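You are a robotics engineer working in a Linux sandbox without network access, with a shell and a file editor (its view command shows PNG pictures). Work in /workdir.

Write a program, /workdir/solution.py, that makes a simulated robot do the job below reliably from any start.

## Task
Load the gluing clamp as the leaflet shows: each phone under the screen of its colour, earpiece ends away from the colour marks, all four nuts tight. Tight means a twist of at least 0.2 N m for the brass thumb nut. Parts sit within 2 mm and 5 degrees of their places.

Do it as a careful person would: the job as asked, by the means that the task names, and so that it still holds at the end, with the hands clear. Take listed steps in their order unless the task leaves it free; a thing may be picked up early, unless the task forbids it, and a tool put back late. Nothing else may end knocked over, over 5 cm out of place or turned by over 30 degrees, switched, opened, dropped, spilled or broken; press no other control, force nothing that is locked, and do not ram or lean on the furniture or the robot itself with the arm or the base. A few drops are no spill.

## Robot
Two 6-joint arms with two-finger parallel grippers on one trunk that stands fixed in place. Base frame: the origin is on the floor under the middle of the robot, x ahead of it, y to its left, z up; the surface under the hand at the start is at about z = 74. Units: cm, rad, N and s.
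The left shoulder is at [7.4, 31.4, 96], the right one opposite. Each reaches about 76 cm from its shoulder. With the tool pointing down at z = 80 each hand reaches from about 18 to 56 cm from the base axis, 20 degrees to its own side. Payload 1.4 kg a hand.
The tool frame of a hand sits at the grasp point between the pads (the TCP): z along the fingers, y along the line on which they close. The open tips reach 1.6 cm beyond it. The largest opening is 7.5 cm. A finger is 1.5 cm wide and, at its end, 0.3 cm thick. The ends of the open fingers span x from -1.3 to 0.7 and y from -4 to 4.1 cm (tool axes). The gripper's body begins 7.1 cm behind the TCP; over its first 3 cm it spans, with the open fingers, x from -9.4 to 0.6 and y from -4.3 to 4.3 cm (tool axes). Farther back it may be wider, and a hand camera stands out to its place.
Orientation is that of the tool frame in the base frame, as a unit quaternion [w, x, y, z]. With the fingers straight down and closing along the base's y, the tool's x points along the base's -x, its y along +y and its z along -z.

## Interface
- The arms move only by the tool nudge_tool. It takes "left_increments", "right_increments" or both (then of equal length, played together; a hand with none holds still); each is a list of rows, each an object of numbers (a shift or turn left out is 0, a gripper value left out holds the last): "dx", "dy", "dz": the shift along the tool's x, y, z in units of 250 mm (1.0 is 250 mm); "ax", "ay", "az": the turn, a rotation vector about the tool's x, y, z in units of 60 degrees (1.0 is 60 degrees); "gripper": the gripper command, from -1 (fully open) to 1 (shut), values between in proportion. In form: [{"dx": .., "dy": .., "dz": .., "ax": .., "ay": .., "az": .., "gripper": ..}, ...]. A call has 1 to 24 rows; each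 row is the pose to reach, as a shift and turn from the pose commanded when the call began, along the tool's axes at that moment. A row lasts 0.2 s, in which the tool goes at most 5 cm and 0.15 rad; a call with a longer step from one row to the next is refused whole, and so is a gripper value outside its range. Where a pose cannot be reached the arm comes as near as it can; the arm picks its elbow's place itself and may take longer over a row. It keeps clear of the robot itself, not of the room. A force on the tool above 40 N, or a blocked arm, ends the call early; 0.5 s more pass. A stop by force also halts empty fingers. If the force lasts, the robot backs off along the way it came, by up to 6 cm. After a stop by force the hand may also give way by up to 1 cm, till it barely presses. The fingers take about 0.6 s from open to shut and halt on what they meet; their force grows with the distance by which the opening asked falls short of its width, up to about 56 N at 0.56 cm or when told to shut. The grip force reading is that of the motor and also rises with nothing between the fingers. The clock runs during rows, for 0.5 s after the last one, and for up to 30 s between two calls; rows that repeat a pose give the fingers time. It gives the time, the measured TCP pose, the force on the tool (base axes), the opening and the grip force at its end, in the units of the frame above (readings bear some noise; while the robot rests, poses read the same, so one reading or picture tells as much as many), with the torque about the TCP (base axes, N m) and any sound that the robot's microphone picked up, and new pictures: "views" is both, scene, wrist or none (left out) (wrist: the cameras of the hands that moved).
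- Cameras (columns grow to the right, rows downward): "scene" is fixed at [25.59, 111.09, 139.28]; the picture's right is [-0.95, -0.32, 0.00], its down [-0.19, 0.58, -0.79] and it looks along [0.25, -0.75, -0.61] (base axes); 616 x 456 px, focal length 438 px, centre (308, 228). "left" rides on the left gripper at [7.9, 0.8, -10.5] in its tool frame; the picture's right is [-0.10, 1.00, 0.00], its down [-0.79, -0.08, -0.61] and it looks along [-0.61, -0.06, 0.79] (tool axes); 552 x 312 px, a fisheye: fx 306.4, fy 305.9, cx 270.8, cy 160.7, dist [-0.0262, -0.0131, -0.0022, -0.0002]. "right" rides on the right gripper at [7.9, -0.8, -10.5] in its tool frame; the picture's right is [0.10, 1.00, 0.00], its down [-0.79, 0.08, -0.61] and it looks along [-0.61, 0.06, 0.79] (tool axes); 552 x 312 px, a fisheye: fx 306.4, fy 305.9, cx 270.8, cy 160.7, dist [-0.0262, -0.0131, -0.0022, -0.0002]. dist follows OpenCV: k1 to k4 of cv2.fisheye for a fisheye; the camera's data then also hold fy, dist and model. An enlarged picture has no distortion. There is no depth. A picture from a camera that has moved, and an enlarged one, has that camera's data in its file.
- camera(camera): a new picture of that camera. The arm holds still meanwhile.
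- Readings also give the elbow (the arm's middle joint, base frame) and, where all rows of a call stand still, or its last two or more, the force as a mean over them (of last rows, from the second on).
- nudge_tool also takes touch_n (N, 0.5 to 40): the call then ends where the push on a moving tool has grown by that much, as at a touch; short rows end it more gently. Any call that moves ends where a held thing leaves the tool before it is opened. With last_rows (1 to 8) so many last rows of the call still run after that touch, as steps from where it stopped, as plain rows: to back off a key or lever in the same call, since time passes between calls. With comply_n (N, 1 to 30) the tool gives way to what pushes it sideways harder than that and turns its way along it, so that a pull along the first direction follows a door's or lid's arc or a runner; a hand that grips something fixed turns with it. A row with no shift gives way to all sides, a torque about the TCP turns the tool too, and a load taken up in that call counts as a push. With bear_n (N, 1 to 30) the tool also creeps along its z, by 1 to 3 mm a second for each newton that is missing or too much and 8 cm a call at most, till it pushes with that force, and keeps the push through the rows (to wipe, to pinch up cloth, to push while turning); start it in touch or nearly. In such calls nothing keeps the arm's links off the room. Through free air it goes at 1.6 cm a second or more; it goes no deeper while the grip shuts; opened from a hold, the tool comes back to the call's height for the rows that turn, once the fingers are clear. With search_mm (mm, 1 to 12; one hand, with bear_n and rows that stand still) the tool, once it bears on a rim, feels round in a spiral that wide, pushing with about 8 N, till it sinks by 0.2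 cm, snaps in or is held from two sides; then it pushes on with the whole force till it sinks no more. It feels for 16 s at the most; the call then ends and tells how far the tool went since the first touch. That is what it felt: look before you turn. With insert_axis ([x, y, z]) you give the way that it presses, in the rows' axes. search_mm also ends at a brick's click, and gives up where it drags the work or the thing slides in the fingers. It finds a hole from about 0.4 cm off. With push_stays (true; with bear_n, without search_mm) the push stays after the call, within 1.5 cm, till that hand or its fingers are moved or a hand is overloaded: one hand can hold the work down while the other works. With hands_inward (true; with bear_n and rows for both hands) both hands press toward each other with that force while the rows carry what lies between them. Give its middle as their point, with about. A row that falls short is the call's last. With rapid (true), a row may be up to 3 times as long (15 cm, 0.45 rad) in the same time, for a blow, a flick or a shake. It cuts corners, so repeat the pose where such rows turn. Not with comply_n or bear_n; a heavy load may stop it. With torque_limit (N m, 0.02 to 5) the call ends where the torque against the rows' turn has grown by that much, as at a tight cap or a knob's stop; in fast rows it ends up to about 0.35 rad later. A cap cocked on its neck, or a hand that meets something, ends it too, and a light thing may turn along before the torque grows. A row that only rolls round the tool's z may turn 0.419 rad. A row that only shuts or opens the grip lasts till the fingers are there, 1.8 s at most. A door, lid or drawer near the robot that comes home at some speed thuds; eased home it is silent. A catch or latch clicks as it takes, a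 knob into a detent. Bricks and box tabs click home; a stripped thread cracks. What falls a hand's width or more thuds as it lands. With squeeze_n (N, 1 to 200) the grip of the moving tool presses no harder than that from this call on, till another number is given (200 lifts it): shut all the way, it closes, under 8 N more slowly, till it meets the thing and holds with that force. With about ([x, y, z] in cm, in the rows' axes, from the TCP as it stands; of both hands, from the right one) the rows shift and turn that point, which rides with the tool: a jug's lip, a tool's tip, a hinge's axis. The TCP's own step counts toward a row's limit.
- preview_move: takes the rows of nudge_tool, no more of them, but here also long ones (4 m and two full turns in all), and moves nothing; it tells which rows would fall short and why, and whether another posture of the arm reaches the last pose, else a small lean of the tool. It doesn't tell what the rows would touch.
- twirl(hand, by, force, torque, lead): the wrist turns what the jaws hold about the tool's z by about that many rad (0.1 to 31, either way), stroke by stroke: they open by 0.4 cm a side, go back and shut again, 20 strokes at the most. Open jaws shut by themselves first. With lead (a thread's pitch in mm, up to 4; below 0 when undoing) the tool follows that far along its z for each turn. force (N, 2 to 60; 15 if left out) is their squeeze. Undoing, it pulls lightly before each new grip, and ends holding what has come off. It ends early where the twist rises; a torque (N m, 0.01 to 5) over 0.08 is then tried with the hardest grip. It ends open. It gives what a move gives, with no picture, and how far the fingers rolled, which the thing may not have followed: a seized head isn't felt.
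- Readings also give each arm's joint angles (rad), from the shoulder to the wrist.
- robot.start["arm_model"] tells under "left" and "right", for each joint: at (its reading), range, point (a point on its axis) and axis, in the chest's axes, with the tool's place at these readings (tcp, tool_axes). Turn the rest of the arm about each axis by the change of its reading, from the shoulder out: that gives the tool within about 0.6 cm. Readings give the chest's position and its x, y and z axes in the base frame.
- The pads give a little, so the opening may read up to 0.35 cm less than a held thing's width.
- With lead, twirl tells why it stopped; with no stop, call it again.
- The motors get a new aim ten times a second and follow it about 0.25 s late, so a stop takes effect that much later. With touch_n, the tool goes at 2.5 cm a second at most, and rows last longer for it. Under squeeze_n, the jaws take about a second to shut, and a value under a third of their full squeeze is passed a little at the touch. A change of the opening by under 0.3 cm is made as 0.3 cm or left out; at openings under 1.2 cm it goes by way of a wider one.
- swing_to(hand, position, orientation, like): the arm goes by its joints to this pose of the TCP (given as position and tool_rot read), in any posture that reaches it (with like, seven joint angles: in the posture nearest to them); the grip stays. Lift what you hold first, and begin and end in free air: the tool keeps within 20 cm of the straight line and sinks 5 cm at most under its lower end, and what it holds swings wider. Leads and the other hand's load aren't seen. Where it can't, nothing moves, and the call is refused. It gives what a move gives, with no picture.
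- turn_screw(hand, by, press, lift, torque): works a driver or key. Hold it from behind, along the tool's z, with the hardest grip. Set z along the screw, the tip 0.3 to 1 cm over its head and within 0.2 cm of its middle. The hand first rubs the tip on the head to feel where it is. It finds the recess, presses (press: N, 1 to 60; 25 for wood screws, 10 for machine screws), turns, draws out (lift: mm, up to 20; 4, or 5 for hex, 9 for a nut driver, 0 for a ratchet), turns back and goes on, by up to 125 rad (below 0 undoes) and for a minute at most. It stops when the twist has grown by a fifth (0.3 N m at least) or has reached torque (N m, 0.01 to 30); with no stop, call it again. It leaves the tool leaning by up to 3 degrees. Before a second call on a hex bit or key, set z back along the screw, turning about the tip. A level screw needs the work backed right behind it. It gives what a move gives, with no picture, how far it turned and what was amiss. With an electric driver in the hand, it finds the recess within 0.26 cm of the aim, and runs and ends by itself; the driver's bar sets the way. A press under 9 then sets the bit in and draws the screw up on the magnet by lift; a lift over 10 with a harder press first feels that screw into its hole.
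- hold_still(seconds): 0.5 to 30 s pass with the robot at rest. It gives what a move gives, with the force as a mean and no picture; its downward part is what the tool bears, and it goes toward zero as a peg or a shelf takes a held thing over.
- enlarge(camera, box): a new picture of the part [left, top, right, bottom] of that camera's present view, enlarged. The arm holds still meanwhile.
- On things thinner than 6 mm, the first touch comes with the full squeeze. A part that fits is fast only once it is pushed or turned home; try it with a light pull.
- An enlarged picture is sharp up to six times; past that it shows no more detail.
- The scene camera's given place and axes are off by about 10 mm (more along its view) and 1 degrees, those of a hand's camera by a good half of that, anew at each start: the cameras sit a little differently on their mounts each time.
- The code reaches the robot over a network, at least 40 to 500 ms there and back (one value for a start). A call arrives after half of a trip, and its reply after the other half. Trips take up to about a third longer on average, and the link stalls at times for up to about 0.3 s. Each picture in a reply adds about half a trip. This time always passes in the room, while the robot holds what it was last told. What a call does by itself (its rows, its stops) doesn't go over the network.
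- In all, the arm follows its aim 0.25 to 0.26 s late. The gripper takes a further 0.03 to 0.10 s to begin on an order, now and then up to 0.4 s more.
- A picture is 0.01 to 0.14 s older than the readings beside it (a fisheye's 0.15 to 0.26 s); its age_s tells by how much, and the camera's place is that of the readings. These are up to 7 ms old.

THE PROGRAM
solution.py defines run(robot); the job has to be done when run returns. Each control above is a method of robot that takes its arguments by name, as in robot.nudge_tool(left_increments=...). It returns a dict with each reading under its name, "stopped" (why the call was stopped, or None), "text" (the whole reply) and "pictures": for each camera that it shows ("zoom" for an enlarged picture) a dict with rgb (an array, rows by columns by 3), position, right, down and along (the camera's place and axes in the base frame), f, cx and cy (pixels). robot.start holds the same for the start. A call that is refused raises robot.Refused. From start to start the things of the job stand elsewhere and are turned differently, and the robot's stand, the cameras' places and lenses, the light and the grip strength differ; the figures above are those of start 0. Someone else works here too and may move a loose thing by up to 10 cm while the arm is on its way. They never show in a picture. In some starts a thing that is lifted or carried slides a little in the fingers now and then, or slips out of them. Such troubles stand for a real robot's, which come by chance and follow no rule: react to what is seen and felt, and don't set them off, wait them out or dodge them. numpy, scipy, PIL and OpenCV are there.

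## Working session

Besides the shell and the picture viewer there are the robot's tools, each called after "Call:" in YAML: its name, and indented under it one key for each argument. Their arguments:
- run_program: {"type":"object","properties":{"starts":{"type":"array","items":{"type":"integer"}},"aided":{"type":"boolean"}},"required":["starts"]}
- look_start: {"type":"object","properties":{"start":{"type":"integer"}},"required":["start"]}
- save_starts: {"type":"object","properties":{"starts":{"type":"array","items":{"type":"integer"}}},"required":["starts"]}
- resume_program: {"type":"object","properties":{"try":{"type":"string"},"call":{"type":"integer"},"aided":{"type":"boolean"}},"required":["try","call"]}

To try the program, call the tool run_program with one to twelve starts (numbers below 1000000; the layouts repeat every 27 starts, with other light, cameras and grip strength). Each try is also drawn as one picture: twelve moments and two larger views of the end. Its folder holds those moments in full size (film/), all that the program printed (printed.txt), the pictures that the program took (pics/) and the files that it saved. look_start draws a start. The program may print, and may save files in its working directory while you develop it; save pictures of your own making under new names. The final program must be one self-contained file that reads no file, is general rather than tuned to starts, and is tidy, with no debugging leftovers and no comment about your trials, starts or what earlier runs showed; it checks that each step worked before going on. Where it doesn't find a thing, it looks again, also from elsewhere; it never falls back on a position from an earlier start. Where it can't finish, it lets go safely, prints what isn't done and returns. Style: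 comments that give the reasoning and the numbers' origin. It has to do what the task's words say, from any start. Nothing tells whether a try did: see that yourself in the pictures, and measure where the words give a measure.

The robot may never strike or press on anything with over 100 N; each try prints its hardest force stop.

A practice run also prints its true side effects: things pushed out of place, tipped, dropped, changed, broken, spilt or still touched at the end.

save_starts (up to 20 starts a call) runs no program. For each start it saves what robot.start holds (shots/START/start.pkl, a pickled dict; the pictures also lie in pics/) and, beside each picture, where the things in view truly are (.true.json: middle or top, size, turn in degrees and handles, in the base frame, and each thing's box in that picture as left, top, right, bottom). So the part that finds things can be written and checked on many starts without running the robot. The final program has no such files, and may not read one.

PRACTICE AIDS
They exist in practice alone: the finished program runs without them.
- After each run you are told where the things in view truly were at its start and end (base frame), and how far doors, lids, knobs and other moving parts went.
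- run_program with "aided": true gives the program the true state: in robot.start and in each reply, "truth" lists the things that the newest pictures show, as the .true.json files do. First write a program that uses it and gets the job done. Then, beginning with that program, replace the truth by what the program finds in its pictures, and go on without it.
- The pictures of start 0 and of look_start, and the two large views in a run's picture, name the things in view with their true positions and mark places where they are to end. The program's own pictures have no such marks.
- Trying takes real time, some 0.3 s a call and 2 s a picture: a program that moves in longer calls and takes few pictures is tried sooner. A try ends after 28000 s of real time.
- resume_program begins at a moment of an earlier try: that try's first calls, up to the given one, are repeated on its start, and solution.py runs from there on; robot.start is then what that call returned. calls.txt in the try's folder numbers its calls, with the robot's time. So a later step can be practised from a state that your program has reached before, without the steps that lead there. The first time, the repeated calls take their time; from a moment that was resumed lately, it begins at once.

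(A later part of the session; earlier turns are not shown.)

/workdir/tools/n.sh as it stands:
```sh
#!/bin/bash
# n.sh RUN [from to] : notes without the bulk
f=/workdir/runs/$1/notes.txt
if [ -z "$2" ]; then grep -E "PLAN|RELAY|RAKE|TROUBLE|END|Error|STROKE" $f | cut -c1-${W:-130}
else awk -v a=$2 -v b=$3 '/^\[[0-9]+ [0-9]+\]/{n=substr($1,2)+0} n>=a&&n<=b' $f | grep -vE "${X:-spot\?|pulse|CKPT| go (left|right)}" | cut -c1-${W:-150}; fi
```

```bash
cd /workdir; W=170 tools/n.sh 030_start25 | grep -v STROKE; echo; grep -E "CHECK|INSPECT" runs/030_start25/notes.txt | cut -c1-120 | grep -v "CHECK nut"
```

```text
[44 122] PLAN white phone [40.92 40.88 74.45] to [0.00 8.40 0.62] hold [-1.40  0.00  1.18] 8.00 roll 0.00
[81 202] PLAN gold phone [41.06 31.75 74.47] to [0.00 0.00 0.62] hold [-1.15  0.00  1.15] 16.00 roll 0.32
[199 348] PLAN blue phone [42.68 54.65 74.60] to [ 0.00 -8.40  0.62] hold [-0.04  0.00  1.03] 29.00 roll 0.32
[327 516] PLAN white screen [ 41.93 -10.14  75.09] to [0.00 8.40 0.92] hold [-1.15  0.00  1.47] 16.00 roll 0.29
[360 557] RELAY right blue screen [ 42.01 -19.23  75.07] to [ 42.05 -10.47  75.33] 1.09 hold [-1.15  0.00  1.50] 0.00
[384 595] PLAN blue screen [ 42.16 -10.67  75.23] to [ 0.00 -8.40  0.92] hold [-0.54  0.00  1.35] 29.00 roll 0.30
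[417 648] RELAY right gold screen [ 42.24 -28.36  75.14] to [ 42.05 -10.47  75.33] -28.91 hold [-1.15  0.00  1.50] 0.00
[438 683] PLAN gold screen [ 41.94 -10.59  75.24] to [0.00 0.00 0.92] hold [-1.65  0.00  1.47] 16.00 roll 0.25
[473 739] PLAN pad [57.25 31.94 74.73] to [0.00 8.40 1.72] hold [-1.90  0.00  1.00] 8.00 roll 0.28
[506 786] PLAN pad [57.11 40.94 74.76] to [0.00 0.00 1.72] hold [-1.15  0.00  0.97] 16.00 roll 0.27
[550 855] PLAN pad [53.06 55.16 74.88] to [ 0.00 -8.40  1.72] hold [-0.54  0.00  0.85] 29.00 roll 0.28
[585 909] PLAN pad [56.82  2.23 77.35] to [ 0.00 -8.40  1.72] hold [-0.54  0.00  0.85] 29.00 roll 0.22
[597 925] TROUBLE the fingers missed the pad
[599 929] PLAN pad [56.82  2.41 77.18] to [ 0.00 -8.40  1.72] hold [-5.04  0.00  0.85] 29.00 roll 0.55
[647 997] RELAY right platen [57.67 -9.93 74.78] to [ 42.05 -10.47  75.83] -28.91 hold [-1.65  0.00  0.97] 16.00
[670 1035] PLAN platen [ 42.11 -10.54  75.77] to [0.00 8.40 2.52] hold [-1.65  0.00  0.97] 16.00 roll 0.39
[700 1087] RELAY right platen [ 61.18 -20.85  74.62] to [ 42.05 -10.47  75.83] -28.91 hold [-1.37  0.00  0.92] 23.00
[723 1125] PLAN platen [ 42.11 -10.37  75.77] to [0.00 0.00 2.52] hold [-1.65  0.00  0.97] 16.00 roll 0.27
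[759 1188] RELAY right platen [ 52.64 -32.88  74.59] to [ 42.05 -10.47  75.83] 1.09 hold [-1.15  0.00  1.00] 0.00
[788 1237] PLAN platen [ 42.11 -10.62  75.78] to [ 0.00 -8.40  2.52] hold [-1.04  0.00  0.85] 29.00 roll 0.30
[864 1340] PLAN platen [56.54  2.28 78.21] to [ 0.00 -8.40  2.52] hold [-1.04  0.00  0.85] 29.00 roll 0.24
[972 1482] PLAN bar [43.97 10.77 74.98] to [-3.60  0.00  3.52] hold [-2.65  0.00  0.87] 16.00 roll 1.25
[1012 1546] PLAN bar [39.33 10.68 75.03] to [3.60 0.00 3.52] hold [-1.26  0.00  0.75] 29.00 roll 7.23
[1069 1655] PLAN nut [33.88 -4.35 75.37] to [ 3.60 13.30  5.70] hold [-0.76 -0.44  0.62] 23.00 roll 0.00
[1126 1757] PLAN nut [ 32.12 -26.39  75.23] to [  3.60 -13.30   5.70] hold [0.58 1.00 0.39] 39.00 roll 0.00
[1135 1784] TROUBLE the nut was not where it had been seen
[1140 1796] PLAN nut [ 32.08 -26.49  75.38] to [  3.60 -13.30   5.70] hold [0.32 1.18 0.32] 43.00 roll 0.00
[1142 1802] PLAN nut [34.92 -0.03 74.93] to [  3.60 -13.30   5.70] hold [-0.58 -1.00  0.39] 39.00 roll 0.00
[1146 1815] PLAN nut [34.85 -0.00 75.66] to [  3.60 -13.30   5.70] hold [0.58 1.00 0.39] 39.00 roll 0.00
[1173 1870] TROUBLE the bed is not made out
[1187 1896] PLAN nut [34.77 -0.30 76.04] to [  3.60 -13.30   5.70] hold [-0.90  0.90  0.24] 47.00 roll 0.00
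[1340 2225] TROUBLE the bed is not made out
[1354 2255] PLAN nut [34.47 -0.11 76.05] to [  3.60 -13.30   5.70] hold [-1.10 -0.64  0.24] 47.00 roll 0.00
[1382 2309] TROUBLE the nut is not made out in the fingers
[1398 2337] PLAN nut [34.48 -0.09 76.07] to [  3.60 -13.30   5.70] hold [ 0.33 -1.23  0.24] 47.00 roll 0.00
[1442 2428] PLAN nut [31.16 41.57 74.78] to [-3.60 13.30  5.70] hold [-0.28 -0.49  0.70] 8.00 roll 0.00
[1445 2434] PLAN nut [ 32.10 -27.03  75.43] to [-3.60 13.30  5.70] hold [-0.15  0.55  0.70] 8.00 roll 0.00
[1448 2445] PLAN nut [30.92 41.72 75.44] to [-3.60 13.30  5.70] hold [-0.35 -0.20  0.70] 0.00 roll 0.00
[1482 2508] PLAN nut [ 32.02 -27.39  75.75] to [ -3.60 -13.30   5.70] hold [-0.70  0.70  0.55] 29.00 roll 0.00
[2221 3886] END real 6091 cpu 463

[80 200] CHECK white phone [ 0.10 -0.00  0.01 -0.00 -0.03 -0.08]
[198 346] CHECK gold phone [ 0.04 -0.01  0.01  0.00 -0.06  0.15]
[324 510] CHECK blue phone [ 0.08  0.04  0.02  0.03 -0.02 -0.21]
[327 516] INSPECT gold phone 0.92 0.97 1.00 295 [-0.03 -0.02 -0.00  0.00  0.05 -0.18]
[327 516] INSPECT blue phone 0.99 0.97 0.86 188 [-0.08 -0.08 -0.00  0.01  0.05 -0.00]
[327 516] INSPECT white phone 0.96 0.99 0.90 217 [-0.05  0.03 -0.00 -0.00  0.02 -0.19]
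[359 555] CHECK white screen [ 0.13  0.04 -0.01  0.01 -0.05 -0.08]
[416 646] CHECK blue screen [ 0.01  0.05  0.01 -0.02 -0.04 -0.11]
[470 734] CHECK gold screen [ 0.01 -0.02 -0.00 -0.01 -0.02  0.16]
[473 739] INSPECT blue screen 0.68 0.97 0.92 148 [-0.01 -0.07 -0.00 -0.00  0.02 -0.17]
[473 739] INSPECT white screen 0.92 0.88 0.70 160 [-0.00  0.02 -0.00 -0.00  0.00 -0.21]
[473 739] INSPECT gold screen 0.90 0.94 1.00 211 [-0.02 -0.04 -0.00 -0.00  0.03 -0.20]
[505 783] CHECK pad [ 0.02  0.01 -0.00  0.01 -0.07  0.02]
[549 853] CHECK pad [-0.04 -0.00  0.00  0.00 -0.09 -0.18]
[584 906] CHECK pad [ 0.41 -0.17  0.00 -0.01 -0.06  0.19]
[588 910] CHECK pad [ 0.38 -0.14  0.01 -0.02 -0.08  0.02]
[602 934] CHECK pad [ 0.43 -0.40  0.10 -1.59 -0.14  0.29]
[644 991] CHECK pad [ 0.14 -0.01  0.04 -1.73 -0.14  0.21]
[647 997] INSPECT pad 0.97 1.00 0.82 83 [-0.04  0.01 -0.00 -0.00 -0.00 -0.11]
[647 997] INSPECT pad 0.81 1.00 1.00 96 [-0.02 -0.02 -0.00  0.00  0.01  0.07]
[647 997] INSPECT pad 0.80 1.00 0.83 80 [-0.05 -0.03 -0.00 -0.00  0.02  0.60]
[699 1084] CHECK platen [ 0.01 -0.00 -0.01  0.03  0.02 -0.08]
[758 1185] CHECK platen [ 0.07  0.04 -0.01  0.01 -0.01  0.02]
[863 1338] CHECK platen [ 0.03 -0.22  0.07 -1.74 -0.03  0.11]
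[867 1342] CHECK platen [-0.00 -0.21  0.05 -1.52  0.06  0.03]
[969 1476] CHECK platen [ 0.03 -0.05  0.04 -1.64  0.02 -0.15]
[972 1482] INSPECT platen 0.82 0.69 0.78 84 [-0.09 -0.11 -0.00  0.01 -0.00 -0.09]
[972 1482] INSPECT platen 0.87 0.94 0.81 73 [-0.03  0.00 -0.00 -0.00 -0.00 -0.16]
[972 1482] INSPECT platen 0.73 0.71 1.00 91 [-0.02 -0.01 -0.00  0.00  0.04 -0.28]
[1011 1543] CHECK bar [ 0.12 -0.01  0.28  0.66  0.41  0.05]
[1066 1647] CHECK bar [-0.02  0.20  0.11 -0.26 -0.31  0.39]
[1069 1655] INSPECT platen 0.70 0.63 0.43 39 [-0.09 -0.08 -0.00  0.00 -0.00 -0.32]
[1069 1655] INSPECT platen 0.77 0.69 0.40 30 [-0.00 -0.02 -0.00 -0.00  0.00 -0.01]
[1069 1655] INSPECT platen 0.53 0.49 0.54 33 [-0.23 -0.03 -0.00  0.00 -0.00 -0.43]
[1140 1796] INSPECT platen 0.55 0.64 0.40 30 [-0.19 -0.06 -0.00  0.00 -0.00 -0.47]
[1140 1796] INSPECT platen 0.88 0.64 0.42 37 [-0.00 -0.02 -0.00 -0.00 -0.00 -0.43]
[1140 1796] INSPECT platen 0.49 0.50 0.54 30 [-0.22 -0.09 -0.00  0.00 -0.00 -0.70]
[1187 1896] INSPECT platen 0.61 0.66 0.44 34 [-0.13 -0.07 -0.00  0.00 -0.00 -0.29]
[1187 1896] INSPECT platen 0.82 0.75 0.40 32 [ 0.01 -0.02 -0.00 -0.00 -0.00 -0.29]
[1187 1896] INSPECT platen 0.45 0.52 0.54 28 [-0.21 -0.03 -0.00  0.00 -0.00 -0.72]
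[1354 2255] INSPECT platen 0.66 0.61 0.40 35 [-0.12 -0.03 -0.00  0.00 -0.00 -0.27]
[1354 2255] INSPECT platen 0.84 0.73 0.42 32 [-0.05 -0.03 -0.00 -0.00  0.00  0.24]
[1354 2255] INSPECT platen 0.52 0.48 0.53 32 [-0.23 -0.00 -0.00  0.00 -0.00 -0.64]
[1398 2337] INSPECT platen 0.56 0.65 0.43 32 [-0.16 -0.04 -0.00  0.00 -0.00 -0.14]
[1398 2337] INSPECT platen 0.81 0.72 0.39 30 [-0.01 -0.03 -0.00 -0.00  0.00  0.24]
[1398 2337] INSPECT platen 0.48 0.49 0.54 30 [-0.22 -0.00 -0.00  0.00 -0.00 -0.50]
[1537 2606] INSPECT platen 0.61 0.67 0.45 35 [-0.13 -0.06 -0.00  0.00 -0.00 -0.37]
[1537 2606] INSPECT platen 0.83 0.63 0.39 30 [-0.01 -0.02 -0.00 -0.00  0.00  0.34]
[1537 2606] INSPECT platen 0.56 0.42 0.53 35 [-0.35 -0.04 -0.00  0.00 -0.00 -0.02]
```

View /workdir/runs/030_start25/film.png

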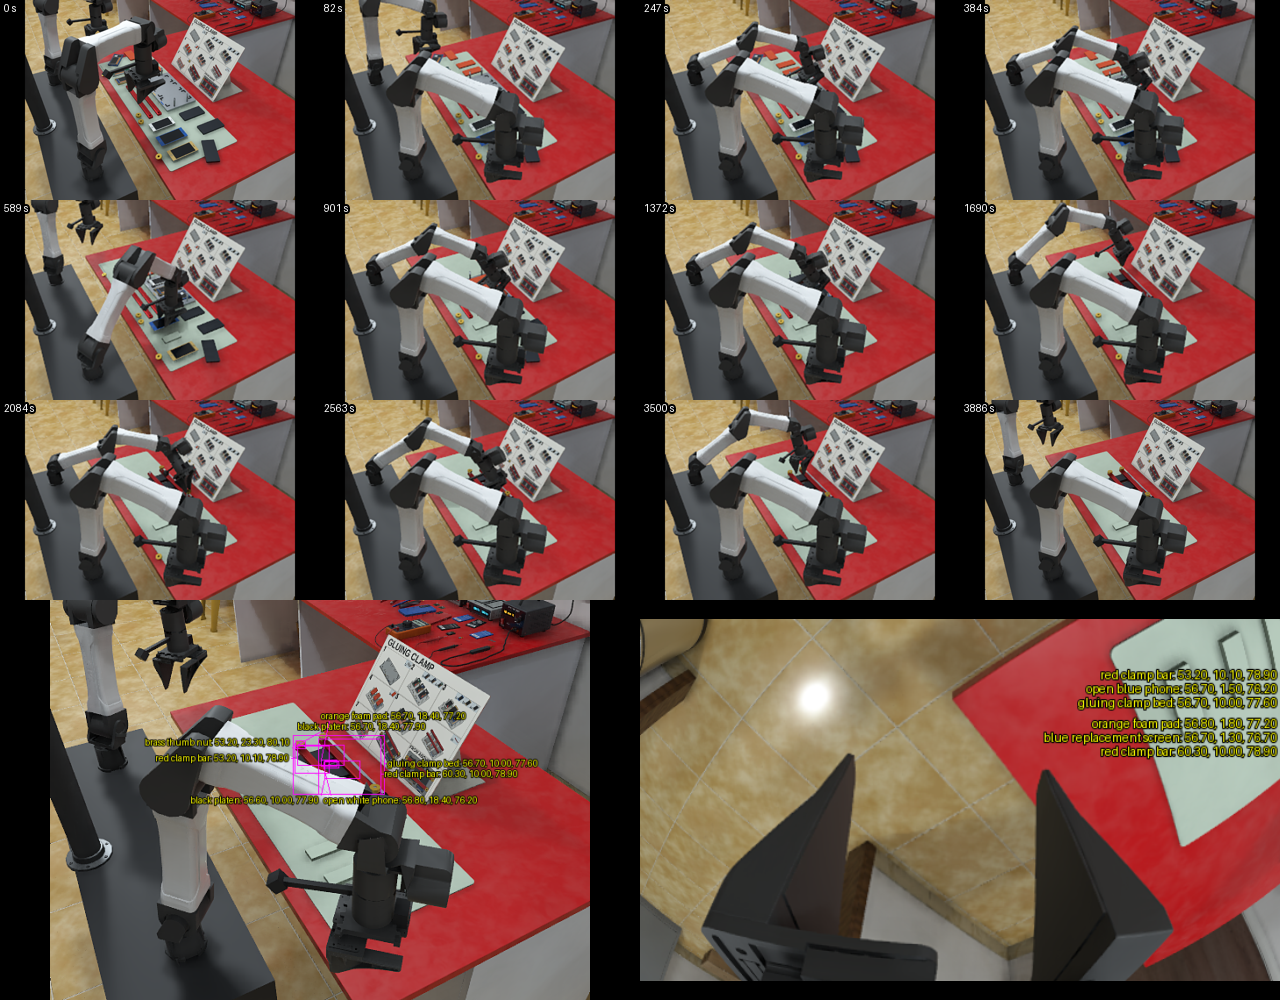

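```bash
cd /workdir && ls && wc -l src/*.py && ls runs | tail -30
```

```text
__pycache__
dev
pics
runs
shots
solution.py
src
src_bak_024
src_bak_027
src_bak_028
src_bak_029
src_bak_030
start0
tmp
tools
   158 src/10_geom.py
   229 src/20_shapes.py
   255 src/30_vision.py
    60 src/40_kin.py
   352 src/50_arm.py
   395 src/60_bench.py
   454 src/70_hands.py
   175 src/80_nuts.py
   321 src/90_job.py
  2399 total
028_start3
028_start4
028_start6
028_start7
028_start8
028_start9
029_start28
029_start29
029_start30
029_start31
029_start32
029_start33
029_start35
029_start38
029_start39
029_start40
029_start66
029_start93
030_start14
030_start15
030_start16
030_start17
030_start18
030_start19
030_start20
030_start21
030_start22
030_start23
030_start24
030_start25
```

```bash
cd /workdir && cat src/70_hands.py
```

```text
# ---------------------------------------------------------------- moving the parts

SQUEEZE = {'phone': 20, 'screen': 12, 'pad': 6, 'platen': 20, 'bar': 50, 'nut': 20}
CLOSE_UP = (115, 0, 427, 312)  # the square of the fisheye's picture round the fingers
TILTS = np.array([0, 8, 16, 23, 29, 34, 39]) * DEG  # beyond these the camera sees a flat part almost edge on
STEEP_TILTS = np.r_[TILTS, 43 * DEG, 47 * DEG]  # at 53 degrees it would be as low as the fingertips


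def cost_of(way):
    return way[0]


def pinch(depth, along, yaw, tilt):
    """The tool's pose in a part's frame, with the tips that far under its top face and ahead of its middle."""
    return shift(z=-depth) @ turn(z=yaw) @ shift(along) @ tool_axes(0, tilt) @ shift(*-TIP)


def nut_pinch(depth, yaw, tilt):
    """The pads reach 1.3 cm ahead of the tips when upright, and less the more they tilt.

    Tilted back, as for a nut that has tipped over, the hand swings about the middle of the nut's rim.
    """
    ahead = max(tilt, 0)
    return flat(0, 0, -0.45, yaw) @ turn(y=ahead - tilt) @ pinch(depth - 0.45, -0.55 + 0.6 * ahead, 0, ahead)


@lru_cache
def pinches(shape):
    """Ways to hold a part across its width, each with a cost, cheapest first."""
    if shape is NUT:
        ways = [(tilt ** 2, nut_pinch(1.1, yaw, tilt))
                for tilt in np.r_[STEEP_TILTS, np.arange(-60, 0, 10) * DEG] for yaw in np.arange(0, 360, 15) * DEG]
    elif shape is BAR:
        # Tilted, and held toward its far end, a bar shows the hole in that end between the fingers.
        ways = [(((tilt - 0.28) / 0.15) ** 2 + ((along - 3) / 2) ** 2, pinch(0.9, along, yaw, tilt))
                for tilt in TILTS[2:5] for along in range(1, 5) for yaw in (0, np.pi)]
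    else:
        # A hold a little short of the middle lets the camera see both ends.
        ways = [((tilt / 0.5) ** 2 + ((along + 1.3 - tilt) / 2.4) ** 2, pinch(shape.thick, along, yaw, tilt))
                for tilt in TILTS for along in np.arange(-4.3, 4.3, 0.5) for yaw in (0, np.pi)]
    return sorted(ways, key=cost_of)


@lru_cache
def shoves(shape):
    """Ways to push a part over the mat: the fingertips' way, and the part's pose after each cm, in its frame.

    The part slides along the force, and turns by the force's moment over the square of its friction's
    mean lever. Within 0.4 rad of a side's normal the fingers do not slip.
    """
    (a, b), ways = shape.half, []
    spots = [((a, 1), (1, 0)), ((a, 0), (1, 0)), ((a - 1.2, b), (0, 1)), ((a - 3, b), (0, 1)), ((0, b), (0, 1))]
    for point, normal in {(tuple(np.multiply(p, s)), tuple(np.multiply(n, s))) for p, n in spots for s in CORNERS}:
        point, normal = np.r_[point, 0], np.r_[normal, 0]
        for aside in (-0.4, 0, 0.4):
            force = -rot((0, 0, aside)) @ normal
            spin = np.cross(point, force) / (0.65 * norm(shape.half)) ** 2
            step = flat(*np.r_[force, spin[2]] / norm(force + np.cross(spin, point)))
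            poses = [np.linalg.matrix_power(step, n) for n in (0, *range(11))]
            ways.append(([point + 1.3 * normal] + [apply(T, point + 0.25 * normal) for T in poses[1:]], poses))
    return ways


def slips(shape, held, tipped):
    """Poses in the tool frame that a held part may have slid to, or also sunk or tipped to."""
    up = unit(held[:3, 2] * (1, 0, 1))
    along = np.cross((0, 1, 0), up)
    centred = pose(held[:3, 3] * (1, 0, 1), rot(np.cross(held[:3, 2], up)) @ held[:3, :3])
    pivot, most = (apply(centred, (0, 0, -0.45)), 0.5) if shape is NUT else (TIP, 0.25)
    changes = [(0, 0), (0.4, 0), (-0.4, 0)] + [(0, share * most) for share in (-1, -0.7, -0.35, 0.35, 0.7, 1)]
    return [shift(*pivot) @ turn(y=tip) @ shift(*u * along + w * up - pivot) @ centred
            for u in (-1.2, -0.6, -0.25, 0, 0.25, 0.6, 1.2) for w, tip in (changes if tipped else changes[:1])]


def span(shape):
    """The least opening to go round a part: there is little room for the wide ones beside the studs."""
    return 2 * shape.half[1] + {NUT: 2.4, BAR: 1.6}.get(shape, 0.9)


def aside(shape, miss):
    """The level part of a miss in the bed's axes. A bar's place along its length is seen much less well."""
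    return norm(miss[:2] * (1, 0.4 if shape is BAR else 1))


class Hands(Bench):
    """Picks parts up and lays them down."""

    def __init__(self, robot):
        super().__init__(robot)
        self.load = None  # the arm, the thing in its hand and where that lay
        self.attempt, self.failed = None, []  # the tool's pose in the step at hand, and in those that went wrong

    def pose_cost(self, arm, T, opening, obstacles):
        """How awkward a tool pose is; infinite where it is out of reach or runs into something."""
        slack = arm.slack(arm.solve(lifted(T, 1)))
        room = min(obstacles.room(T, opening), arm.headroom(T, opening)) if slack > 0 else -1
        if room < -0.15:
            return np.inf
        # Poses like those that failed are shunned, so that the same failure is not met for ever.
        shunned = sum(np.exp(-norm(gap(T, other) / np.repeat((1.5, 0.25), 3)) ** 2) for other in self.failed)
        return 3 * ramp(room, 0.7, -0.15) ** 2 + 1.5 * ramp(slack, 0.3, 0) ** 2 + 2 * shunned

    def endings(self, arm, shape, goal, hold):
        """Poses that serve as well as the goal, each with a cost."""
        if shape is NUT:
            # Let go on the mat with a lean of up to 0.5 rad, a nut falls upright; the hand then tilts less.
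            hand, on_mat = hold @ turn(y=np.pi), goal[2, 3] < self.level + 5
            tilt = np.arcsin(hand[2, 0])
            lean = np.clip(tilt, -0.55, TILTS[-1] if on_mat else np.pi) - tilt
            upright = flat(*goal[:3, 3], arm.bearing(goal[:3, 3]))
            return [(abs(by) / 2 + abs(lean), upright @ turn(z=by) @ turn(y=-lean) @ turn(z=-heading(hand)))
                    for by in (0, -0.7, 0.7, -1.4, 1.4) if on_mat or not lean]
        # A bar's holes take the studs' tips even when it is rolled, which gains 0.45 cm of reach a degree.
        rolls = np.arange(-10, 11) * DEG if shape is BAR else [0]
        mouth = shift(z=-0.75)
        return [((roll / 0.06) ** 2, goal @ turn(z=yaw) @ mouth @ turn(x=roll) @ inv(mouth))
                for yaw in np.arange(0, 2 * np.pi, shape.period) for roll in sorted(rolls, key=abs)]

    def best_hold(self, arm, thing, start, goal):
        """The cheapest (cost, hold, end pose) to take a thing from a pose, or from anywhere, to another; or None."""
        shape, obstacles, best = thing.shape, self.obstacles(thing), (np.inf,)
        for cost, hold in pinches(shape):
            if cost > best[0]:
                break
            if start is not None:
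                ground = apply(start, shape.solids[0].vertices)[:, 2].min() - 0.5 * (shape is NUT)
                if apply(start @ hold, fingertips(span(shape)))[:, 2].min() < max(ground, self.level - 0.1) - 0.3:
                    continue
                cost += self.pose_cost(arm, start @ hold, span(shape), obstacles)
                if shape is NUT:
                    # The hand should follow a tipped nut only half way, and close along its level diameter.
                    cost += (np.pi - slope(start @ hold)) ** 2 + ((start @ hold)[2, 1] / 0.3) ** 2
            for extra, T in self.endings(arm, shape, goal, hold):
                if cost + extra < best[0]:
                    total = cost + extra + self.pose_cost(arm, T @ hold, span(shape), obstacles)
                    best = min(best, (total, hold, T), key=cost_of)
        return best if best[0] < np.inf else None

    def approach(self, arm, thing, hold):
        """Looks at a thing from over the hold. False where it lies too differently for the plan."""
        planned, back, self.attempt = thing.T, min(1, thing.shape.half[0] / 6), thing.T @ hold
        # Where there is room, the fingers open wider, so that they do not come down on the part's edge.
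        wide = min(span(thing.shape) + 0.6, 7.5)
        opening = wide if self.obstacles(thing).room(self.attempt, wide) > 0.6 else span(thing.shape)
        self.travel(arm, arm.within_reach(lifted(planned @ hold @ shift(back, 0, -1.5), 3)), opening=opening)
        if not self.spot(arm.look(), thing, 13):
            self.attempt = None
            self.lose(thing)
            raise Trouble(f'the {thing.shape.name} was not where it had been seen')
        d = gap(planned, thing.T)
        return norm(d[:3]) < 1.2 and norm(d[3:]) < (0.25 if thing.shape is NUT else 0.12)

    def offset(self, arm, thing, hold):
        """Looks at the thing between the open fingers, and tells how far these are from the hold."""
        before = thing.T
        if not self.spot(arm.look(CLOSE_UP), thing, 1.5) or norm(gap(before, thing.T)[3:]) > 0.25:
            raise Trouble(f'the {thing.shape.name} does not lie between the fingers as planned')
        return (arm.T @ inv(hold) - thing.T)[:3, 3]

    def down_to_part(self, arm, thing, hold):
        """Lowers the open fingers round a flat part; returns their height over the hold."""
        back = inv(hold)
        arm.line_up(back, thing.T, thing.shape.thick + 1.0, 0.4)
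        self.offset(arm, thing, hold)
        arm.line_up(back, thing.T, thing.shape.thick + 1.0, 0.12)
        # Beside a stand, the mat does not stop the tips at the right depth.
        aloft = apply(thing.T @ hold, TIP)[2] > self.level + 0.65
        arm.lower((arm.T @ back - thing.T)[2, 3] - 0.2 * aloft)
        return self.offset(arm, thing, hold)[2]

    def down_to_nut(self, arm, nut, hold):
        """The same, but straight down: near the arm's base the shoulder's arc would take a finger through a nut."""
        drift = np.zeros(3)
        for _ in range(3):
            arm.go(arm.within_reach(lifted(nut.T @ hold, 2.4)), speed=1.5)
            self.offset(arm, nut, hold)
            arm.go(shift(*-drift) @ nut.T @ hold, speed=0.7)
            miss = self.offset(arm, nut, hold)
            note('  down to nut', miss)  # dev
            if norm(miss[:2]) < 0.5:
                return miss[2]
            # The same move misses in the same way.
            drift[:2] += 0.7 * miss[:2]
        raise Trouble('the fingers do not get round a nut')

    def pick(self, arm, thing, hold):
        shape, self.attempt = thing.shape, thing.T @ hold
        height = (self.down_to_nut if shape is NUT else self.down_to_part)(arm, thing, hold)
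        for _ in range(3):
            # More than the 10 N that friction may feign means that a finger stands on something.
            if height > 0.3 * shape.thick and arm.reply[arm.side + '_ft_force'][2] < 10:
                arm.lower_further(height)
                height = self.offset(arm, thing, hold)[2]
        note('before grip', slope(hold) / DEG, gap(thing.T @ hold, arm.T))  # dev
        if height > 0.65 * shape.thick:
            raise Trouble(f'the fingers did not get down beside the {shape.name}')
        low = arm.T
        arm.relax()
        # Near full stretch the elbow may slip by a degree as the push ends, and lift the tips over the part.
        if (arm.T - low)[2, 3] > 0.25:
            arm.lower((arm.T - low)[2, 3])
        arm.grip(0, SQUEEZE[shape.kind])
        note('gripped', arm.opening, arm.reply[arm.side + '_grip_force'], gap(thing.T @ hold, arm.T))  # dev
        if not self.holds(arm, shape):
            raise Trouble(f'the fingers missed the {shape.name}')
        self.load, thing.held = (arm, thing, thing.T), inv(arm.T) @ thing.T
        thing.held[1, 3] = 0
        self.withdraw(arm, 2.5)
        self.spot_held(arm, arm.look(CLOSE_UP), thing, 0.3)

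    @staticmethod
    def holds(arm, shape):
        """The opening reads up to 0.35 cm less than a held thing's width, and foam gives more."""
        return -(0.9 if shape is PAD else 0.45) < arm.opening - 2 * shape.half[1] < 0.2

    def spot_held(self, arm, picture, thing, reach=0.1, needed=True):
        """Refreshes the pose in the hand: a part may slide along the fingers or tip between them."""
        if not self.holds(arm, thing.shape):
            raise Trouble(f'the {thing.shape.name} has left the fingers')
        shape = make_pad(arm.opening + 0.03) if thing.shape is PAD else thing.shape
        thing.T, trust = arm.T @ thing.held, (0.3, 0.3, 0.05, 0.03)
        seen = picture.sight(shape, thing.T, reach, trust)

        def score(sighting):
            # What is held lies midway between the fingers.
            return sighting.share - 0.5 * max(0, abs(apply(inv(arm.T), sighting.T[:3, 3])[1]) - 0.25)
        # A bar's long edges fit wherever it has slid to.
        if score(seen) < 0.75 or shape is BAR:
            tries = [picture.sight(shape, arm.T @ T, 0.3, trust) for T in slips(shape, thing.held, score(seen) < 0.75)]
            # A pose that hides the edges which do not fit is no better for that.
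            other = max((s for s in tries if s.count > 0.9 * seen.count), key=score, default=seen)
            seen = other if score(other) > score(seen) + 0.05 else seen
        note('  held', seen.share, seen.colour, seen.count, gap(thing.T, seen.T), np.sqrt(np.diag(seen.spread))[:3])  # dev
        shown(picture, thing.shape, seen)  # dev
        if seen.share > 0.5:
            thing.T, thing.held = seen.T, inv(arm.T) @ seen.T
        elif needed:
            raise Trouble(f'the {shape.name} is not made out in the fingers')

    def carry(self, arm, thing, goal):
        """As low as clears everything, and by a lane before the bed, so that a slip does no harm."""
        held = thing.held
        start, obstacles = arm.T @ held, self.obstacles(thing)
        (_, a, _), (_, b, _) = (apply(inv(self.bed.T), T[:3, 3]) for T in (start, goal))
        lane = []
        if thing.shape not in (BAR, NUT) and abs(b) < 16 < abs(a):
            lane = [apply(self.bed.T, (u, v, 0))[:2] for u, v in ((-14, np.sign(a) * 21), (-14, b / 2), (-5, 0.7 * b))]
        here, there, top = start[:2, 3], goal[:2, 3], max(start[2, 3], goal[2, 3] + 2.3)
        routes = [[(*p, z) for p in (here, *lane, there)] for z in top + np.arange(0, 8, 1.5)]
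        if thing.shape is NUT and top > start[2, 3] + 4:
            # From high up a nut could bounce off the table, so it rises only just before the bed.
            foot, low = apply(self.bed.T, (-13, b, 0))[:2], start[2, 3] + 0.5
            routes.insert(0, [(*here, low), (*foot, low), (*foot, top), (*there, top)])
        for first, *rest in routes:
            stops = [pose(first, start[:3, :3]), *(pose(p, goal[:3, :3]) for p in rest), lifted(goal, 2.3)]
            stops = [arm.within_reach(T @ inv(held)) for T in stops]
            way = [arm.true(q) for q in arm.rows_through(stops, 1.5)]
            if all(thing.shape.solids[0].clearance(apply(inv(T @ held), obstacles.points)).min() > 0.9
                   and obstacles.room(T, round(arm.opening, 1)) > 0.1 for T in way):
                break
        note('carry at', first[2], rest[-1][2])  # dev
        try:
            arm.go(*stops)
        finally:
            thing.T = arm.T @ held

    def release(self, arm, thing):
        arm.grip(span(thing.shape))
        self.load = None

    @staticmethod
    def withdraw(arm, height=4):
        arm.go(arm.within_reach(lifted(arm.T, height)), speed=1.5)

    def set_down(self, arm, thing, goal):
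        """Lays the held thing down where a few millimetres do not matter."""
        self.carry(arm, thing, goal)
        self.spot_held(arm, arm.look(CLOSE_UP), thing, needed=False)
        arm.line_up(thing.held, goal, 1.0, 0.2)
        arm.lower((arm.T @ thing.held - goal)[2, 3] + 0.15)
        arm.relax()
        thing.T = arm.T @ thing.held
        self.release(arm, thing)
        self.spot(arm.look(CLOSE_UP), thing, 1.5)
        note('set down', gap(goal, thing.T) * [1, 1, 1, 57, 57, 57])  # dev
        self.withdraw(arm)

    def miss(self, arm, thing, end):
        """How far the held thing is from a pose in the bed's frame; both are measured in one picture."""
        picture = arm.look(CLOSE_UP)
        self.spot_held(arm, picture, thing)
        if not (self.spot_bed(picture) or self.spot_bed(arm.look())):
            raise Trouble('the bed is not made out')
        miss = gap(end, inv(self.bed.T) @ thing.T)
        note('miss', miss * [1, 1, 1, 57, 57, 57])  # dev
        return miss

    def hover(self, arm, thing, end, miss):
        """Lines the held thing up over its place; returns its height over it."""
        for _ in range(3):
            if not arm.line_up(thing.held, self.bed.T @ end, 1.0, 0.05):
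                break
            miss = self.miss(arm, thing, end)
        return miss[2]

    def lay(self, arm, thing, end):
        """Lands a flat part, anew till it is within the play of its nest."""
        if thing.shape is PAD:
            # Foam creeps 0.05 cm away from the arm as it is let go.
            end = shift(-0.05) @ end
        miss = self.miss(arm, thing, end)
        if thing.shape.kind == 'screen':
            # Tips that stand out under a screen meet the phone's rim first; it drops the rest.
            end = lifted(end, max(0, -apply(inv(thing.held), TIP)[2] - thing.shape.thick))
        for attempt in range(7):
            arm.lower(self.hover(arm, thing, end, miss))
            miss = self.miss(arm, thing, end)
            if miss[2] > 0.1 and norm(miss[:2]) < 0.2:
                arm.lower_further(0.4)
                miss = self.miss(arm, thing, end)
            arm.relax()
            if miss[2] < 0.3 and norm(miss[:2]) < 0.08 + 0.012 * attempt and abs(miss[5]) < 0.02:
                return
        raise Trouble(f'the {thing.shape.name} does not land in its place')

    def work_down(self, arm, thing, end, height, depth):
        """Lowers a bar or a nut to that depth under the studs' tips, with a wiggle wherever it hangs."""
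        idle = 0
        while idle < 2:
            before, step = arm.T, min(max(height, 0) + 0.9, height + depth)
            arm.lower(step)
            if (before - arm.T)[2, 3] < step - 0.3 or idle:
                arm.wiggle(0.9 + 0.7 * idle if thing.shape is BAR else 0.6 + 0.3 * idle)
            miss = self.miss(arm, thing, end)
            # One end of a bar may hang while the other goes down; 0.02 rad of its slope is noise.
            last, height = height, miss[2] + (thing.shape is BAR) * STUD_V * max(0, abs(miss[3]) - 0.02)
            if aside(thing.shape, miss) > 0.9:
                break
            if height < 0.3 - depth:
                return height
            idle = idle + 1 if height > min(last, 0) - 0.3 else 0
        self.withdraw(arm, 1 - miss[2])

    def thread(self, arm, thing, end, seat):
        """Brings a bar or a nut from the studs' tips at `end` down to its seat."""
        depth = (end - seat)[2, 3]
        # The distance from the camera is the least sure, so the studs are felt for to either side of it.
        # A bar's far hole looks 0.2 cm nearer than it is, and a tilted hand that bears on a stud slides ahead.
        steps = np.array([0, 1, -1, 0, 2, -2, 1, -1])
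        for offset in 0.25 * steps - 0.2 if thing.shape is BAR else -0.3 * steps[:6] - 0.05:
            ahead = unit((inv(self.bed.T) @ arm.T)[:3, 0] * (-1, -1, 0))
            aim = shift(*offset * ahead) @ end
            miss = self.miss(arm, thing, aim)
            if np.pi - slope(thing.held) > STEEP_TILTS[-1] + 2 * DEG:
                raise Trouble(f'the {thing.shape.name} has tipped in the fingers')
            height = self.hover(arm, thing, aim, miss)
            height = self.work_down(arm, thing, end, height, min(depth, 1.7))
            if height is not None and thing.shape is BAR:
                height = self.work_down(arm, thing, end, height, depth - 0.15)
            if height is not None:
                return arm.relax()
        raise Trouble(f'the {thing.shape.name} does not go onto its studs')

    def put(self, arm, thing, end, seat):
        """Lands the held thing at `end`, from where it goes to its seat; both are in the bed's frame."""
        self.carry(arm, thing, self.bed.T @ end)
        self.attempt = self.bed.T @ end @ inv(thing.held)
        if thing.shape in (BAR, NUT):
            self.thread(arm, thing, end, seat)
        else:
            self.lay(arm, thing, end)
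        self.release(arm, thing)
        thing.T = self.bed.T @ like(thing.shape, seat, end)
        self.check(arm.look(CLOSE_UP), thing, seat)
        self.withdraw(arm)

    def check(self, picture, thing, seat):
        """Enters a thing as in place or not, as the picture shows it."""
        shape, thing.seat = thing.shape, None
        seen = self.spot(picture, thing, 1.5)
        # The bed was last measured from nearby, which serves for a nut.
        if not (seen and (self.spot_bed(picture) or shape is NUT)):
            return False
        place = like(shape, inv(self.bed.T) @ thing.T, seat)
        lean, ease, middle = slope(place), min(thing.doubts, 4), seat
        if shape in (BAR, NUT):
            # The studs hold it in place, if only it is down on them.
            side, height, angle, most_lean = (0.5, 0.55, 0.03, 0.06) if shape is BAR else (0.5, 0.35, 0.15, 0.15)
        else:
            # Of the 0.2 cm allowed, 0.05 go to the error of this measure. A second try need not be as good.
            side, height, angle, most_lean = 0.11 + 0.01 * ease, 0.13, 0.035, 0.035
            if shape not in (PAD, PLATEN):
                # A nest or a phone's lips leave 0.05 cm of play, and a part that rides on them leans by 0.018 rad.
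                # The edges of these thin parts look 0.05 cm farther off than they are.
                side, most_lean, middle = 0.12 + 0.02 * ease, 0.012, shift(0.05) @ seat
            # Seen at a slant, height and distance trade off; a thing that lies flat settles that.
            guess = self.bed.T @ flat(*place[:2, 3], seat[2, 3], heading(place))
            level = picture.sight(shape, guess, 0.3, LEVEL, self.over(thing))
            note('  free', seen.share, level.share, gap(seat, place) * [1, 1, 1, 57, 57, 57])  # dev
            if level.share > seen.share - 0.06:
                place = inv(self.bed.T) @ level.T
        miss = gap(middle, place)
        note('CHECK', shape.name, gap(seat, place) * [1, 1, 1, 57, 57, 57])  # dev
        if aside(shape, miss) < side and abs(miss[2]) < height and abs(miss[5]) < angle and lean < most_lean:
            thing.seat = like(shape, seat, place) if shape in (BAR, NUT) else place
        thing.doubts += thing.seat is None
        return thing.seat is not None

    def topple(self, nut):
        """Tips a nut that stands on its rim over onto its hub: the shut fingertips push near the top of its face."""
        arm, obstacles = self.nearer(nut.T[:3, 3]), self.obstacles(nut)

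        def way(yaw, tilt):
            axes, face = tool_axes(arm.bearing(nut.T[:3, 3]) + yaw, tilt), unit(nut.T[:3, 2] * (1, 1, 0))
            return [pose(nut.T[:3, 3] + 0.6 * UP + ahead * face) @ axes @ shift(*-TIP) for ahead in (2.8, -1.3)]
        cost, *angles = min((max(self.pose_cost(arm, T, 0, obstacles) for T in way(yaw, tilt)) + abs(yaw) + tilt,
                             yaw, tilt) for yaw in (0, -0.7, 0.7, -1.4, 1.4) for tilt in TILTS)
        if cost == np.inf:
            raise Trouble('the hand finds no room to tip a nut over')
        self.attempt = way(*angles)[0]
        self.travel(arm, arm.within_reach(lifted(self.attempt, 4)), opening=7.5)
        self.spot(arm.look(), nut, 1.5)
        note('TOPPLE', nut.T[:3, 3], nut.T[:3, 2], cost, *angles)  # dev
        if slope(nut.T) > 1.2:
            start, end = way(*angles)
            arm.grip(0, SQUEEZE['pad'])
            arm.go(arm.within_reach(lifted(start, 3)), start, end, speed=1.0)
            note('toppled', gap(end, arm.T))  # dev
            self.withdraw(arm)
        self.lose(nut)

    def push(self, arm, thing, way, end):
        """Pushes a thing to `end` with the shut fingertips; the way and the end are in its frame."""
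        planned, self.attempt = thing.T, thing.T @ way[0]
        self.travel(arm, arm.within_reach(lifted(planned @ pose(UP, way[0][:3, :3]), 3.5)), opening=7.5)
        # From here the thing's height is known in this posture's own errors.
        self.spot(arm.look(), thing, 1.5)
        start = flat(*thing.T[:3, 3], heading(thing.T))
        arm.grip(0, SQUEEZE['pad'])
        arm.go(arm.within_reach(lifted(start @ way[0], 3)))
        arm.line_up(inv(way[0]), start, 1.3, 0.2)
        arm.lower((arm.T - start @ way[0])[2, 3] - 0.15)
        note('pressing', arm.reply[arm.side + '_ft_force'], gap(start @ way[0], arm.T))  # dev
        thing.T = start @ end
        rows = [arm.solve(start @ T) for T in way[1:]]
        # A slanted finger would ride up over the part unless it pressed down; the part needs about 1.3 N.
        force = 1.3 * unit((start @ (way[-1] - way[0]))[:3, 3]) - UP
        aims = [aim + arm.strain(q, force) for aim, q in zip(arm.lead(rows)[0], rows)]
        arm.play(np.repeat(aims + aims[-1:], 2, axis=0))
        note('dragged', arm.reply[arm.side + '_ft_force'], gap(start @ way[-1], arm.T))  # dev
        arm.go(start @ way[-2], lifted(start @ way[-2], 3), speed=1.5)
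        note('predicted', gap(start, thing.T) * [1, 1, 1, 57, 57, 57])  # dev
```

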